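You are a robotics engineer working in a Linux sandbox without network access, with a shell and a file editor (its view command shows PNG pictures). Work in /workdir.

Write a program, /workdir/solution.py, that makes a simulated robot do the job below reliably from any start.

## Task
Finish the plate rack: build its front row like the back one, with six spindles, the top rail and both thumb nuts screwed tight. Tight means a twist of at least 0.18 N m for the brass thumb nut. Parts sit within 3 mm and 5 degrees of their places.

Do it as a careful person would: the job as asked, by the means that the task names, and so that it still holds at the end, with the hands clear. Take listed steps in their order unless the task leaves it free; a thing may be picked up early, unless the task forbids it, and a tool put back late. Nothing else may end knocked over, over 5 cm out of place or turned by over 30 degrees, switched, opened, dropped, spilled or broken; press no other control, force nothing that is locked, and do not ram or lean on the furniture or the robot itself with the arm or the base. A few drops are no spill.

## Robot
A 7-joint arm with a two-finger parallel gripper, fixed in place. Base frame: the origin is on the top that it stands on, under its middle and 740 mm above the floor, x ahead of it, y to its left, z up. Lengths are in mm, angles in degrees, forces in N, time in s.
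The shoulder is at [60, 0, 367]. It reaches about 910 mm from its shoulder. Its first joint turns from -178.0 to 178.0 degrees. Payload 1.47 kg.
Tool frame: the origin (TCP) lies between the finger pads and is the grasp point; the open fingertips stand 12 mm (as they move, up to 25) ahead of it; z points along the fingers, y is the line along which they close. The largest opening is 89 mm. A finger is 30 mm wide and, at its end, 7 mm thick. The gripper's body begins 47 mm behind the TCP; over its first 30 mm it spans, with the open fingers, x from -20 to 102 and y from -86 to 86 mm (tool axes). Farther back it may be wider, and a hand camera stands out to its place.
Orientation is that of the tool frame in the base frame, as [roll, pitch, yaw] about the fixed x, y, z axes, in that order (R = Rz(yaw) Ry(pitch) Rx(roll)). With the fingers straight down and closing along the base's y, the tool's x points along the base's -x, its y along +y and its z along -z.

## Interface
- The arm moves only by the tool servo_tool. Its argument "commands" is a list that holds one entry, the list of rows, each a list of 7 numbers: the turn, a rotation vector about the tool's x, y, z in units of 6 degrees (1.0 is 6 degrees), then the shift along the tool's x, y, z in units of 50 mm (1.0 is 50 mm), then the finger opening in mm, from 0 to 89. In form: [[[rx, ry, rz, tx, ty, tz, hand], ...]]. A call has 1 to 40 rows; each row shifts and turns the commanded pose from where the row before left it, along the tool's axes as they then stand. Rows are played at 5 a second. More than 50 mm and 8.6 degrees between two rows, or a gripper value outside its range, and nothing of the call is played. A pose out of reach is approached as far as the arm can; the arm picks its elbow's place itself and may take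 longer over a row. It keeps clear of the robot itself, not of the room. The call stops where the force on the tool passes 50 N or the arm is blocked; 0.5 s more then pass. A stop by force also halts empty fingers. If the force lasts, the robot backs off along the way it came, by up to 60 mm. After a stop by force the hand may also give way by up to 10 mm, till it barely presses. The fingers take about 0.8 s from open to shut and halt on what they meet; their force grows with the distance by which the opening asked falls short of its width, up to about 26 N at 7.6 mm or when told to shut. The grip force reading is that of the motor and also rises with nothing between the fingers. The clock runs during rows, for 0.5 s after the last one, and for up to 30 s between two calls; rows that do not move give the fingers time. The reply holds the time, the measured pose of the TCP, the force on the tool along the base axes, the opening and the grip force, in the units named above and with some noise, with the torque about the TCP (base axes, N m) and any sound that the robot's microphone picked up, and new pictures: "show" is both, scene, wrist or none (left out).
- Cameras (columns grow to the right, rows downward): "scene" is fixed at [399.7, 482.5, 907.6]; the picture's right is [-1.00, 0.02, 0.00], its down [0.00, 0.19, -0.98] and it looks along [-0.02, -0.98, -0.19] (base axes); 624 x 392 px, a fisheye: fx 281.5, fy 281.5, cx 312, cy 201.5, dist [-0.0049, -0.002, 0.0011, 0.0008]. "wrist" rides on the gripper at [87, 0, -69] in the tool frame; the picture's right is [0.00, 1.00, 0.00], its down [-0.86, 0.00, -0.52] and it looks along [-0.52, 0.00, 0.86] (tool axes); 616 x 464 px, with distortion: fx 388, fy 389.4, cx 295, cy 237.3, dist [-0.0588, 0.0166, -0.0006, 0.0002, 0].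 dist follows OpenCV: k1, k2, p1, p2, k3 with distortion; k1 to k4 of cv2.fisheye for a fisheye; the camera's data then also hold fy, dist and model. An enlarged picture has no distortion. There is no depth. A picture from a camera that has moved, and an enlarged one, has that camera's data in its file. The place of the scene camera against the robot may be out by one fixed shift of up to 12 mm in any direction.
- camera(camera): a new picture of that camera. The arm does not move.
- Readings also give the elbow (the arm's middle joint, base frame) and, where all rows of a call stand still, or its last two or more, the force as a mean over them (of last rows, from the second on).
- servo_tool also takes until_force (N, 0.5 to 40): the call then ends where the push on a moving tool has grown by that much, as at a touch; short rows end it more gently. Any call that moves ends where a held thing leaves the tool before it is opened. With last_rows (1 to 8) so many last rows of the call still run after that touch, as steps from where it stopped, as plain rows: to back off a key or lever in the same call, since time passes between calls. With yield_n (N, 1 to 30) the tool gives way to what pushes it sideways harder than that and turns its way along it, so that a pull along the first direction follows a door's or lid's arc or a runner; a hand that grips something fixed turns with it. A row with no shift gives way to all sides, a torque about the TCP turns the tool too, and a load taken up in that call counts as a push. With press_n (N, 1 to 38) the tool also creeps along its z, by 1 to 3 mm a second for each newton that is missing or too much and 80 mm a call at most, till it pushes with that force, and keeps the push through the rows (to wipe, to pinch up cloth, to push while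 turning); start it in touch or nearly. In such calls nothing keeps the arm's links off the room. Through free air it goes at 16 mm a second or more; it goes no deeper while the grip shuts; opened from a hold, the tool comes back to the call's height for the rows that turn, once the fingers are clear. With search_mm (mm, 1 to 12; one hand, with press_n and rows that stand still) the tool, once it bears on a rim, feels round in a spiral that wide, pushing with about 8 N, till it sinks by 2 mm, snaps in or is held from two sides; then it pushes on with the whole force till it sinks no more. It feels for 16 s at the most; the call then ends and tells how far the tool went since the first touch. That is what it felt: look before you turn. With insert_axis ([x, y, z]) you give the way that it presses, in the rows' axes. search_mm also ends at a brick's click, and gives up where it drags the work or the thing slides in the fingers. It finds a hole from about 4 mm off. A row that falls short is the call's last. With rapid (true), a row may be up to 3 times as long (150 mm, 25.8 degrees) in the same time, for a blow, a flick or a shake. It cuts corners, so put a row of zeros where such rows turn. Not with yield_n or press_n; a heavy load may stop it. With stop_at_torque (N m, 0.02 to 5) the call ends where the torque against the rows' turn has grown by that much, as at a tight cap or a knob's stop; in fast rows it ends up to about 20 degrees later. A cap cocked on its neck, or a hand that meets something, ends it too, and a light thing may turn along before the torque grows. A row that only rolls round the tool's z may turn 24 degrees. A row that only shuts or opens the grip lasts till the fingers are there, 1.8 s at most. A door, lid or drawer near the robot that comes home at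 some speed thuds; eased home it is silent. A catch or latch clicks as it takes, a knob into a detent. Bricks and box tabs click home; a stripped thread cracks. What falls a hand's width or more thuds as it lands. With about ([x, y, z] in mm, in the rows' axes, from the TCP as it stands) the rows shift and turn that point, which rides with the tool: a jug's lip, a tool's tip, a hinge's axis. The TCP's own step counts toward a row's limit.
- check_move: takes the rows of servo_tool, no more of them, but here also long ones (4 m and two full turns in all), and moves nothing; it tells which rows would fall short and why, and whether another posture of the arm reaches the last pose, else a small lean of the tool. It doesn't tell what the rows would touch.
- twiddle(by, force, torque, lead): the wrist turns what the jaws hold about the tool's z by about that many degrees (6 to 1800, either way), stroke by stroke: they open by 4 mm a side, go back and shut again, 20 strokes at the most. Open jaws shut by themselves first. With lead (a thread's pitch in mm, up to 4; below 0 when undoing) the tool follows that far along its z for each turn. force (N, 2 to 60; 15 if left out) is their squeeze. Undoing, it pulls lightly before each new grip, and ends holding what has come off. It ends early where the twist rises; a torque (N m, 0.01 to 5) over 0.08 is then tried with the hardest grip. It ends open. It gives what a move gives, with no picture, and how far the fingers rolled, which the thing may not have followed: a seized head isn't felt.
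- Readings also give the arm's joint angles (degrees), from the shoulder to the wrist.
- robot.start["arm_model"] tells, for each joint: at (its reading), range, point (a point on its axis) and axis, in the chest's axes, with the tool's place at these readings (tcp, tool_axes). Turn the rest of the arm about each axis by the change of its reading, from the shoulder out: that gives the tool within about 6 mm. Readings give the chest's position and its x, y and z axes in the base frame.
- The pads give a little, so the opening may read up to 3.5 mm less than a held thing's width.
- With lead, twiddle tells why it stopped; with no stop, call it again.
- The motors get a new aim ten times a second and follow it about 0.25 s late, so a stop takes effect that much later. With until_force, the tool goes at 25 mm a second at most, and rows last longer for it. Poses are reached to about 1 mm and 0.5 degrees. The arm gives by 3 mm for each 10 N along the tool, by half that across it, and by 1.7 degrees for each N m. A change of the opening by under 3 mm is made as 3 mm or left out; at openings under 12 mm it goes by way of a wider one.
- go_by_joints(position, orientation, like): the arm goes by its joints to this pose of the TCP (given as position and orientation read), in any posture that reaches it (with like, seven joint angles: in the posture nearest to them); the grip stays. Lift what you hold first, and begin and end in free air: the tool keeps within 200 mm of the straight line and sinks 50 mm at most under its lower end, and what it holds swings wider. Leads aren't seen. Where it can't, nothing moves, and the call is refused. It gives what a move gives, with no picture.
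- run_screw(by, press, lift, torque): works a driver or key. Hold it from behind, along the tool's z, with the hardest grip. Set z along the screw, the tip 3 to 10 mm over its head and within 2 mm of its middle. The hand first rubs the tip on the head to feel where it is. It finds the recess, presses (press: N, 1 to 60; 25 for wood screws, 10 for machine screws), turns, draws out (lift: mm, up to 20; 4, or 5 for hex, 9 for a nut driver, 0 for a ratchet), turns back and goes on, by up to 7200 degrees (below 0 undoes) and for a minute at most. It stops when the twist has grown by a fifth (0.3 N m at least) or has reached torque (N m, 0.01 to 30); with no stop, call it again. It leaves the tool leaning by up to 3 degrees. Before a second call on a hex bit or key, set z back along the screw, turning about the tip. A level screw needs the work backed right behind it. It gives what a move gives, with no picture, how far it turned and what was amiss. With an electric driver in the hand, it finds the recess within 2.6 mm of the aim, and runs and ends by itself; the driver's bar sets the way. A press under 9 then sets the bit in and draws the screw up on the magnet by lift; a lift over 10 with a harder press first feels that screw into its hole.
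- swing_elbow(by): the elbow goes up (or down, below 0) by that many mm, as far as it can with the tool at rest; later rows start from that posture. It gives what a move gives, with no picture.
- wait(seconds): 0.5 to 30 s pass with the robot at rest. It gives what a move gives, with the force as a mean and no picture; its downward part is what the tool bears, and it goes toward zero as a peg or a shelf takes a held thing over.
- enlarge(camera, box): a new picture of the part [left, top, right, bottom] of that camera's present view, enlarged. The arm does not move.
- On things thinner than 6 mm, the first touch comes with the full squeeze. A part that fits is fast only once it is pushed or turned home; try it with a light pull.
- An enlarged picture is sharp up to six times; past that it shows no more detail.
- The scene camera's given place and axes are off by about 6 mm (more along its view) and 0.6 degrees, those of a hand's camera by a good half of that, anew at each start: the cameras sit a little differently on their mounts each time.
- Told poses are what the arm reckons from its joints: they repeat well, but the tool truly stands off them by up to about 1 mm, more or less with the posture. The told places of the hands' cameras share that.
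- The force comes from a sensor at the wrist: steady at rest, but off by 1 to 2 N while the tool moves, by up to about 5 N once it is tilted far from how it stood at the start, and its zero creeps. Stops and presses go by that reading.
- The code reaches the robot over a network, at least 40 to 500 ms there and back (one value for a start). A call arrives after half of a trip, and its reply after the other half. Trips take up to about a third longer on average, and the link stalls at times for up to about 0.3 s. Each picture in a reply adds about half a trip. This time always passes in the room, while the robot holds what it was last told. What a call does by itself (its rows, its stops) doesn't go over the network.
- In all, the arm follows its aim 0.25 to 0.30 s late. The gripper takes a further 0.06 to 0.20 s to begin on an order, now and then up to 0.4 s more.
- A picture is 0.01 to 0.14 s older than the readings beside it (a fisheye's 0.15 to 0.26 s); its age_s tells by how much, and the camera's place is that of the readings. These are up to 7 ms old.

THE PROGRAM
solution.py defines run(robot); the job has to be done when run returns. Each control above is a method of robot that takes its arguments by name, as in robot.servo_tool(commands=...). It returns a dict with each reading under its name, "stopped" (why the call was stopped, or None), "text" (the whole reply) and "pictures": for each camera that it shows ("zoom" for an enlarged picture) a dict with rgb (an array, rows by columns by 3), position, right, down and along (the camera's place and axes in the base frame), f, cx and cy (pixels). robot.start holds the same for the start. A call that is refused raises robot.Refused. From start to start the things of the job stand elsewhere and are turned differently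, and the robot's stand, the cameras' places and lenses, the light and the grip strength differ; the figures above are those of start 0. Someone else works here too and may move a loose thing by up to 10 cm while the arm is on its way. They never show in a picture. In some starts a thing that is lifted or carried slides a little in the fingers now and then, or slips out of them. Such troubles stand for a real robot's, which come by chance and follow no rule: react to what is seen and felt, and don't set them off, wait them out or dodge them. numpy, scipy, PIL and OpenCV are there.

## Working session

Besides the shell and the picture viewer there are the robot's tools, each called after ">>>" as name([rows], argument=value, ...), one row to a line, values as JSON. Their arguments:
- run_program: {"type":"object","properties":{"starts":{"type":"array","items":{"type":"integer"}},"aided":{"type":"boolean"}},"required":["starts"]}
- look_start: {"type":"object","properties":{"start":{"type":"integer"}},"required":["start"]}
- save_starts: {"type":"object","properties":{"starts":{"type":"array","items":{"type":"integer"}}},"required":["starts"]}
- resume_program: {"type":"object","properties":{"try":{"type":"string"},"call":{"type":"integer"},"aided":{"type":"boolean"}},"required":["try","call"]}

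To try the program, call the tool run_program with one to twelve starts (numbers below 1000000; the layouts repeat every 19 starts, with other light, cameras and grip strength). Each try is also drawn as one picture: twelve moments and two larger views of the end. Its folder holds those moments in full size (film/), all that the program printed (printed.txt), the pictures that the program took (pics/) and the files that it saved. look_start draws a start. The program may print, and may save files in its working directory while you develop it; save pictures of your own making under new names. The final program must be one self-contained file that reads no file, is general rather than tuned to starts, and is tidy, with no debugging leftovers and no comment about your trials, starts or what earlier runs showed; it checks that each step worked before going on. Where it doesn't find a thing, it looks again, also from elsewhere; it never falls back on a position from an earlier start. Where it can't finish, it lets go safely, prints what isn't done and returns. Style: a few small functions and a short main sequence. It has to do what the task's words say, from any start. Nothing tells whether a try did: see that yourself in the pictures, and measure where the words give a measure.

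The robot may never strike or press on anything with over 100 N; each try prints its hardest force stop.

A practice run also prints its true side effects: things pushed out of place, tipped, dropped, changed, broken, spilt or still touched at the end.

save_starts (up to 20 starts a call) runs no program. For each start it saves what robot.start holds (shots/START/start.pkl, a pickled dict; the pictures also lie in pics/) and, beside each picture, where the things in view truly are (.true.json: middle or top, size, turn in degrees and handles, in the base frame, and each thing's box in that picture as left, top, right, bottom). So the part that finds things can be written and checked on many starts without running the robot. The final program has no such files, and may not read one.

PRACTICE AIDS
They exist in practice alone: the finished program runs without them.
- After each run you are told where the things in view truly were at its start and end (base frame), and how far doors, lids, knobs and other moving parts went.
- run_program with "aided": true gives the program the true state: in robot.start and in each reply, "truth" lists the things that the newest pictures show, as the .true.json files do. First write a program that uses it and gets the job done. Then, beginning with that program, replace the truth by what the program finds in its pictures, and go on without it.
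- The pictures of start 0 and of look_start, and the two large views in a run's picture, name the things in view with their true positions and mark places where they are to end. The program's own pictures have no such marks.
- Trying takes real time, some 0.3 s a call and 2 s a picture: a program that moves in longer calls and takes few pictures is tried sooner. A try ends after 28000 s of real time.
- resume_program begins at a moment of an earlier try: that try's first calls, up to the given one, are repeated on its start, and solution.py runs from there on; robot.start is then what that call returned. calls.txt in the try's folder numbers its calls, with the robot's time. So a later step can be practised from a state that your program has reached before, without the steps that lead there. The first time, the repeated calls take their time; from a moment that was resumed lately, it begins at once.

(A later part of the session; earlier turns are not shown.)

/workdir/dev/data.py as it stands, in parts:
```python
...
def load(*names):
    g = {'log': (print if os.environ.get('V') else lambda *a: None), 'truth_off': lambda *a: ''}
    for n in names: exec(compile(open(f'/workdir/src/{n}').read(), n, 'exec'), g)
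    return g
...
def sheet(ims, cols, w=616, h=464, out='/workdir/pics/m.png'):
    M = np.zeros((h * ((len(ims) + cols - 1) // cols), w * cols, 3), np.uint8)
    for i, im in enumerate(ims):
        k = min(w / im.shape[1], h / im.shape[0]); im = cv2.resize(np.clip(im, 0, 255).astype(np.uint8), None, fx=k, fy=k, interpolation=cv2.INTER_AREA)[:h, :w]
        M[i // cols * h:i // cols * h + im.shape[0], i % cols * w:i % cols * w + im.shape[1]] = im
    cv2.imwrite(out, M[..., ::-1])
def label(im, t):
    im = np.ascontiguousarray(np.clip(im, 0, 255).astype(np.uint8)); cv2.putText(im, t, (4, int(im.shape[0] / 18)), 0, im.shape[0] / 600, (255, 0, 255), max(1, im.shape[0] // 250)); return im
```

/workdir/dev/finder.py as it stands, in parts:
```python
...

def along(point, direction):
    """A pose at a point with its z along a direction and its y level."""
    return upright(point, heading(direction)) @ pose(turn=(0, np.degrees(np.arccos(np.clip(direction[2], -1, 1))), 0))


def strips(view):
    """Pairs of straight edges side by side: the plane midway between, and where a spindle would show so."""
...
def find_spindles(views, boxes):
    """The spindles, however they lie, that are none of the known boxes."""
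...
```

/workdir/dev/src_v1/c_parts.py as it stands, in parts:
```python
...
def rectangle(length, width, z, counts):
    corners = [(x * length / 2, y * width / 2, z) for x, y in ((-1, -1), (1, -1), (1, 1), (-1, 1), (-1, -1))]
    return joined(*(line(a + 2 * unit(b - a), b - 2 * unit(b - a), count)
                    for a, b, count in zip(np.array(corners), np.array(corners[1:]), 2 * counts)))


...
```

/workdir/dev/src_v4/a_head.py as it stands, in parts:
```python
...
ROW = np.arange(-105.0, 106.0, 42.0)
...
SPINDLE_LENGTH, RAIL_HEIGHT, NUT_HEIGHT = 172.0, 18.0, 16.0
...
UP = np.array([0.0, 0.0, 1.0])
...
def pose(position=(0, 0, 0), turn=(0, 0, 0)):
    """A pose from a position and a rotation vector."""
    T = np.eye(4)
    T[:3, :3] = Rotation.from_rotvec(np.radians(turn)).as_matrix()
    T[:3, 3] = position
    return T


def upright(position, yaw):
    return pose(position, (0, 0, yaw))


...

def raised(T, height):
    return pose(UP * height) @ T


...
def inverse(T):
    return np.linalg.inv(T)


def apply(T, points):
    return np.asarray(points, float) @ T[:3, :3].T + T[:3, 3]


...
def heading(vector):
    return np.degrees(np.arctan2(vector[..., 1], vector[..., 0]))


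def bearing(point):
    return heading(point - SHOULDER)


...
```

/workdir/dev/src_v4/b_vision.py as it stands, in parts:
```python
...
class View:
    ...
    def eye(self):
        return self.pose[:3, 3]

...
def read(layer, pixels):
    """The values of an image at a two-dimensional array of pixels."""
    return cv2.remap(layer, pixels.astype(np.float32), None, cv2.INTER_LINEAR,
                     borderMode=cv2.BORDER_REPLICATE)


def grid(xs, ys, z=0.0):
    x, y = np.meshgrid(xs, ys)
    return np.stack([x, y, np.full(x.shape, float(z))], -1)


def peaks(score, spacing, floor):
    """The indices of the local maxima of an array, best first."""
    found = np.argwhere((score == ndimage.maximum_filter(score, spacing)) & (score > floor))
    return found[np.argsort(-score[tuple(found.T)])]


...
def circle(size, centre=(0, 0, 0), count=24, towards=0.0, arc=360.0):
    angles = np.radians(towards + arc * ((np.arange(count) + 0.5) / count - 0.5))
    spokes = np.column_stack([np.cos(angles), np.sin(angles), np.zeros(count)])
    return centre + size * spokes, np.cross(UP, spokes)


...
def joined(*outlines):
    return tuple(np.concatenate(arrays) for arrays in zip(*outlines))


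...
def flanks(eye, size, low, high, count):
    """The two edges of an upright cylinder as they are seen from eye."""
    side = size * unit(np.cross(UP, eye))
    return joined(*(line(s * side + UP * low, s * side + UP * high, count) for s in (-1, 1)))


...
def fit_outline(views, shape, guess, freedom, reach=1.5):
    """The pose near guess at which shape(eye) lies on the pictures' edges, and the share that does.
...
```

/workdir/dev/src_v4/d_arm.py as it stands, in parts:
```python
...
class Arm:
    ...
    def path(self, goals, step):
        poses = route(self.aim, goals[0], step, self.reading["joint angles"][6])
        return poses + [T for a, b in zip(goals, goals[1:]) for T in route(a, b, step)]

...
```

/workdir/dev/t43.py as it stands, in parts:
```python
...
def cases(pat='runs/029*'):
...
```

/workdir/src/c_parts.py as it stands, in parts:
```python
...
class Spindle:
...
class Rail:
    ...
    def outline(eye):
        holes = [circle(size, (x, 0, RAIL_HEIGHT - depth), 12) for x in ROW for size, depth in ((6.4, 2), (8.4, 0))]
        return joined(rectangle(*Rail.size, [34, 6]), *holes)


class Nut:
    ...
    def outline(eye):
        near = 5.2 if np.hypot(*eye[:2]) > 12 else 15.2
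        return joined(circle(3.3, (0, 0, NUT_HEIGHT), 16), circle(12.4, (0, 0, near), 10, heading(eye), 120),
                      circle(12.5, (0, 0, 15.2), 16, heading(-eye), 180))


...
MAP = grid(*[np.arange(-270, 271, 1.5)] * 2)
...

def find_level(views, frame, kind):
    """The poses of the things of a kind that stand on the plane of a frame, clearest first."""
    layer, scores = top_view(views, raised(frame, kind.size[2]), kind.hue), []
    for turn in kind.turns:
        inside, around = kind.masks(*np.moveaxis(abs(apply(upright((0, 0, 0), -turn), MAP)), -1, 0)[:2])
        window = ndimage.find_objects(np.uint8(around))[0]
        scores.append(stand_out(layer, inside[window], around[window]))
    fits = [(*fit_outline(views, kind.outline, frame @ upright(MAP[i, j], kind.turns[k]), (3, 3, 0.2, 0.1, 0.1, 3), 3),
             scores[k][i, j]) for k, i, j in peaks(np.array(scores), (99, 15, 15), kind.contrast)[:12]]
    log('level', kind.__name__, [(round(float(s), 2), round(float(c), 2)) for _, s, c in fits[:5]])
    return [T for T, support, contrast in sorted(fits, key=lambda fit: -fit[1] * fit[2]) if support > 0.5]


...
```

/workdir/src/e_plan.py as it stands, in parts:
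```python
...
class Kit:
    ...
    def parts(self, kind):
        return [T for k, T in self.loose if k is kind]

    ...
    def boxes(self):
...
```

```bash
cd /workdir; python - <<'EOF'
def sub(f, a, b, n=1):
    s=open(f).read(); assert a in s, (f, a); open(f,'w').write(s.replace(a,b,n))
sub('src/a_head.py', '''def raised(T, height):''', '''def along(point, direction):
    """A pose at a point with its z along a direction and its y level."""
    return upright(point, heading(direction)) @ pose(turn=(0, 90 - elevation(direction), 0))


def raised(T, height):''')
sub('src/a_head.py', '''def bearing(point):''', '''def elevation(vector):
    return np.degrees(np.arctan2(vector[2], np.hypot(*vector[:2])))


def bearing(point):''')
sub('src/c_parts.py', '''        near = 5.2 if np.hypot(*eye[:2]) > 12 else 15.2
        return joined(circle(3.3, (0, 0, NUT_HEIGHT), 16), circle(12.4, (0, 0, near), 10, heading(eye), 120),
                      circle(12.5, (0, 0, 15.2), 16, heading(-eye), 180))
''', '''        slope = elevation(eye - UP * 10)
        face, far, near = (NUT_HEIGHT, 15.2, 5.2) if slope > 0 else (0, 5.8, 15.8)
        edges = [(circle(12.5, UP * far, 16, heading(-eye), 180), True),
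                 (circle(12.4, UP * (near if np.hypot(*eye[:2]) > 12 else far), 10, heading(eye), 120), True),
                 (circle(3.3, UP * face, 16), abs(slope) > 18),
                 (circle(7.5, UP * 0, 10, heading(eye), 150), slope < 18),
                 (flanks(eye, 12.5, 7, 14, 4), abs(slope) < 18)]
        return joined(*(edge for edge, seen in edges if seen))
''')
sub('src/c_parts.py', '''        holes = [circle(size, (x, 0, RAIL_HEIGHT - depth), 12) for x in ROW for size, depth in ((6.4, 2), (8.4, 0))]
        return joined(rectangle(*Rail.size, [34, 6]), *holes)
''', '''        edges = [rectangle(*Rail.size, [34, 6])]
        for top in grid(ROW, 0, RAIL_HEIGHT)[0]:
            slope = elevation(eye - top)
            edges += [circle(8.4, top, 12)] * (slope > 20)
            edges += [circle(6.4, top - 2 * UP, 12, heading(top - eye), 360 if slope > 55 else 170)] * (slope > 30)
        return joined(*edges)
''')
sub('src/c_parts.py', '''def find_level(views, frame, kind):
    """The poses of the things of a kind that stand on the plane of a frame, clearest first."""
    layer,''', '''def spots(views, frame, kind):
    """Rough poses, and their contrasts, of things of a kind's hue and size on the plane of a frame."""
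    layer,''')
sub('src/c_parts.py', '''    fits = [(*fit_outline(views, kind.outline, frame @ upright(MAP[i, j], kind.turns[k]), (3, 3, 0.2, 0.1, 0.1, 3), 3),
             scores[k][i, j]) for k, i, j in peaks(np.array(scores), (99, 15, 15), kind.contrast)[:12]]
''', '''    return [(frame @ upright(MAP[i, j], kind.turns[k]), scores[k][i, j])
            for k, i, j in peaks(np.array(scores), (99, 15, 15), kind.contrast)[:12]]


def find_level(views, frame, kind):
    """The poses of the things of a kind that stand on the plane of a frame, clearest first."""
    fits = [(*fit_outline(views, kind.outline, T, (3, 3, 0.2, 0.1, 0.1, 3), 3), contrast)
            for T, contrast in spots(views, frame, kind)]
''')
s=open('src/c_parts.py').read().replace('* (slope > 20)','* int(slope > 20)').replace('* (slope > 30)','* int(slope > 30)'); open('src/c_parts.py','w').write(s)
EOF
cat > dev/t44.py <<'EOF'
import sys; sys.path.insert(0,'dev')
from t43 import *
tumbles=[upright((0,0,0),yaw)@pose(turn=(0,tilt,0)) for tilt,step in ((0,360),(180,360),(90,30),(38,45),(140,45)) for yaw in range(0,360,step)]
for run,kind,W,C,kit,t in cases():
    if kind is not Nut: continue
    V=[s.load() for s in W]; t0=time.time(); c=np.array(t['centre'])
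    frame=upright((*c[:2]+30,kit.rack[2,3]),0)
    S=sorted([s for z in (-14,-7,0,7,14,22,40,160,178) for s in spots(V,raised(frame,z),Nut)],key=lambda s:-s[1])
    known=[apply(kit.rack@T,UP*8) for k,T in kit.fitted if k is Nut]+[apply(T,UP*8) for T in kit.parts(Nut)]+[p for k,p in kit.old]
    S=[s for s in S if min(np.linalg.norm(apply(s[0],UP*8)-k) for k in known)>30]
    far=[s for s in S if np.linalg.norm(apply(s[0],UP*8)-c)>30]
    print(run,t['tilt'],'rough',(apply(S[0][0],UP*8)-c).round(1),round(float(S[0][1]),2),'next',[(round(float(s[1]),2),apply(inverse(kit.rack),s[0][:3,3]).round().tolist()) for s in far[:1]],round(time.time()-t0,1))
    V=[s.load() for s in C]; fits=[]; t0=time.time()
    for tb in tumbles:
        T=pose(apply(S[0][0],UP*10))@tb@pose(-UP*10)
        for reach in (4,1.5): T,share=fit_outline(V,Nut.outline,T,(4,4,4,12,12,0.01),reach)
        fits.append((share,T))
    fits.sort(key=lambda f:-f[0]); T=fits[0][1]
    other=[f for f in fits if f[1][:3,2]@T[:3,2]<0.95]
    print('    ',round(fits[0][0],2),(apply(T,UP*8)-c).round(1),'tilt',round(90-elevation(T[:3,2]),1),'n',len(fits)-len(other),'other',round(other[0][0],2),round(90-elevation(other[0][1][:3,2])),round(time.time()-t0,1))
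EOF
python dev/t44.py
```

```text
start1 0 rough [-1.5  1.5  0.3] 0.75 next [(0.43, [453.0, 43.0, 22.0])] 1.0
     0.73 [-0.6  1.2  0.7] tilt 1.7 n 3 other 0.52 177 1.5
start11 0 rough [-1.5  0.  -6.9] 0.64 next [(0.47, [-25.0, 121.0, 0.0])] 0.9
     0.78 [-0.6 -0.   0.8] tilt 0.8 n 1 other 0.46 168 1.6
start16 0 rough [ 0.   0.  -0.7] 0.79 next [] 0.9
     0.74 [-0.  -0.1  0.9] tilt 2.1 n 1 other 0.45 175 1.5
start16 180 rough [ 0.   0.  -7.7] 0.75 next [(0.42, [438.0, -25.0, 40.0])] 0.9
     0.73 [-0.2 -0.4  0.8] tilt 179.3 n 1 other 0.5 38 1.5
start3 90 rough [  0.   -1.5 -12.4] 0.58 next [(0.34, [-26.0, 167.0, 40.0])] 0.8
     0.55 [ 0.8  0.6 -0.6] tilt 94.7 n 2 other 0.42 86 1.4
start7 0 rough [ 1.5  0.  -7.1] 0.8 next [(0.34, [15.0, 153.0, 40.0])] 0.9
     0.85 [0.6 0.7 0.4] tilt 2.0 n 3 other 0.47 175 1.4
start7 180 rough [ 1.5  0.  -7.1] 0.84 next [] 0.8
     0.73 [ 0.7 -0.1  0.4] tilt 179.7 n 1 other 0.52 14 1.5
start9 0 rough [0.  0.  0.4] 0.77 next [] 0.9
     0.77 [0.1 0.2 0.9] tilt 1.4 n 1 other 0.45 176 1.5
start9 180 rough [ -1.5   1.5 -13.6] 0.77 next [] 0.9
     0.44 [ 0.7  2.9 -3.5] tilt 57.7 n 1 other 0.43 49 1.6
```

```bash
cd /workdir; sed -i 's/T=pose(apply(S\[0\]\[0\],UP\*10))@tb/T=pose(apply(S[0][0],UP*16))@tb/' dev/t44.py; python dev/t44.py | grep -v rough; cat > dev/t45.py <<'EOF'
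import sys; sys.path.insert(0,'dev')
from t43 import *
exec(open('dev/finder.py').read().split('def strips')[0].split('def along')[0]+'def strips'+open('dev/finder.py').read().split('def strips')[1],G); globals().update(G)
ims=[]
for run,kind,W,C,kit,t in cases():
    if kind is not Spindle: continue
    V=[s.load() for s in W]; t0=time.time(); c=np.array(t['centre']); R=inverse(kit.rack)
    fits,n=find_spindles(V,kit.boxes())
    print(run,t['tilt'],apply(R,c).round(),n,round(time.time()-t0,1))
    for T,sh,sc in sorted(fits,key=lambda f:-f[1]*f[2])[:3]:
        e=apply(T,UP*86)-c
        if np.linalg.norm(e)<15:
            Vc=[s.load() for s in C]; U=T
            for reach in (4,1.5): U,share=fit_outline(Vc,Spindle.outline,U,(4,4,4,3,3,0.01),reach)
            print('    ',round(sc,2),round(sh,2),'OK',e.round(1),'close',round(share,2),(apply(U,UP*86)-c).round(1),round(90-elevation(U[:3,2]),1))
        else: print('    ',round(sc,2),round(sh,2),apply(R,apply(T,UP*86)).round(),(R@T)[:3,2].round(1))
    ims+=[label(V[1].rgb,run)]
sheet(ims,4,w=460,h=345)
EOF
rm -f pics/m.png; python dev/t45.py
```

```text
     0.76 [-0.6  1.2  0.7] tilt 1.9 n 2 other 0.49 175 1.5
     0.82 [-0.5 -0.2  0.8] tilt 1.2 n 4 other 0.49 172 1.5
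     0.73 [-0.  -0.1  0.9] tilt 2.0 n 1 other 0.46 174 1.5
     0.73 [-0.2 -0.4  0.8] tilt 179.3 n 1 other 0.51 15 1.6
     0.55 [ 0.5 -0.1 -0.9] tilt 90.6 n 2 other 0.46 86 1.5
     0.87 [0.6 0.8 0.5] tilt 2.5 n 3 other 0.49 177 1.5
     0.73 [ 0.7 -0.1  0.4] tilt 179.7 n 1 other 0.46 43 1.7
     0.76 [0.  0.2 0.8] tilt 1.4 n 1 other 0.42 35 1.6
     0.75 [0.4 0.1 0.8] tilt 178.9 n 1 other 0.58 14 1.8
start1 95 [-206.  -48.   13.] 101 0.9
     0.78 0.8 OK [0.2 0.9 0.6] close 0.67 [0.2 0.6 0.9] 85.3
     0.54 0.39 [-352. -158.    2.] [-0. -1.  0.]
     0.52 0.34 [-352.  -67.    1.] [0. 1. 0.]
start1 90 [231. -14.  30.] 70 0.7
     0.73 0.78 OK [-0.6  0.9  0.5] close 0.67 [-0.5  0.6  0.6] 90.2
     0.42 0.48 [237. -43.  94.] [-0.5  0.4  0.7]
     0.48 0.42 [305. -33. -48.] [ 0.  -0.7  0.7]
start11 90 [-230. -312.   -8.] 34 0.5
     0.46 0.6 OK [0.7 0.9 0.7] close 0.53 [0.1 0.8 1. ] 89.8
     0.31 0.29 [-297.  -31.  -25.] [ 0.1 -0.5  0.8]
     0.27 0.27 [-283.  -80.   67.] [0.1 0.1 1. ]
start11 98 [ 209. -214.    3.] 127 0.9
     0.72 0.74 OK [-0.8 -0.2  0.7] close 0.62 [-0.7 -0.   0.6] 82.4
     0.5 0.38 OK [-3.5  0.2 -9. ] close 0.37 [-2.5  0.3 -6.9] 86.4
     0.43 0.33 [270.  34.  96.] [-0.3 -0.4  0.8]
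start16 97 [ 198. -222.    3.] 114 1.0
     0.71 0.48 OK [ 3.8 -2.1  2.1] close 0.45 [ 0.7 -1.3  1. ] 84.0
     0.53 0.39 OK [ 0.3  2.3 11.8] close 0.32 [0.5 1.9 8. ] 91.1
     0.33 0.29 [273.  21.  53.] [-0.4 -0.3  0.8]
start3 90 [-123. -101.    6.] 62 0.7
     0.87 0.79 OK [ 0.4 -0.3  0. ] close 0.7 [ 0.5 -0.4  0.3] 90.0
     0.67 0.55 [-127. -102.   31.] [ 0.9 -0.2  0.3]
     0.39 0.31 [-173.  -98.   97.] [ 0.9 -0.2  0.3]
start3 81 [ 287. -162.   19.] 124 1.0
     0.64 0.44 OK [ 2.6  2.8 -2.2] close 0.38 [-0.2 -0.6 -3.1] 83.5
     0.38 0.38 [ 287.   47. -155.] [-0.  1. -0.]
     0.46 0.29 [262. -99.  88.] [-0.4  0.7  0.6]
start9 90 [-141.  -96.    6.] 75 0.7
     0.79 0.74 OK [-0.6 -0.5  0.6] close 0.52 [-0.4 -0.6  1.1] 89.7
     0.29 0.3 [-274.  -72.   67.] [ 0.3 -0.5  0.8]
     0.32 0.26 [-162. -146.  123.] [1.  0.  0.1]
start9 98 [ 186. -213.    3.] 96 0.9
     0.68 0.6 OK [ 0.1 -0.5  1.2] close 0.55 [-0.1 -0.3  1.4] 82.2
     0.35 0.36 [94. 76. 52.] [ 0.8 -0.3  0.5]
     0.31 0.4 [47. 84. 41.] [ 0.9 -0.3  0.4]
```

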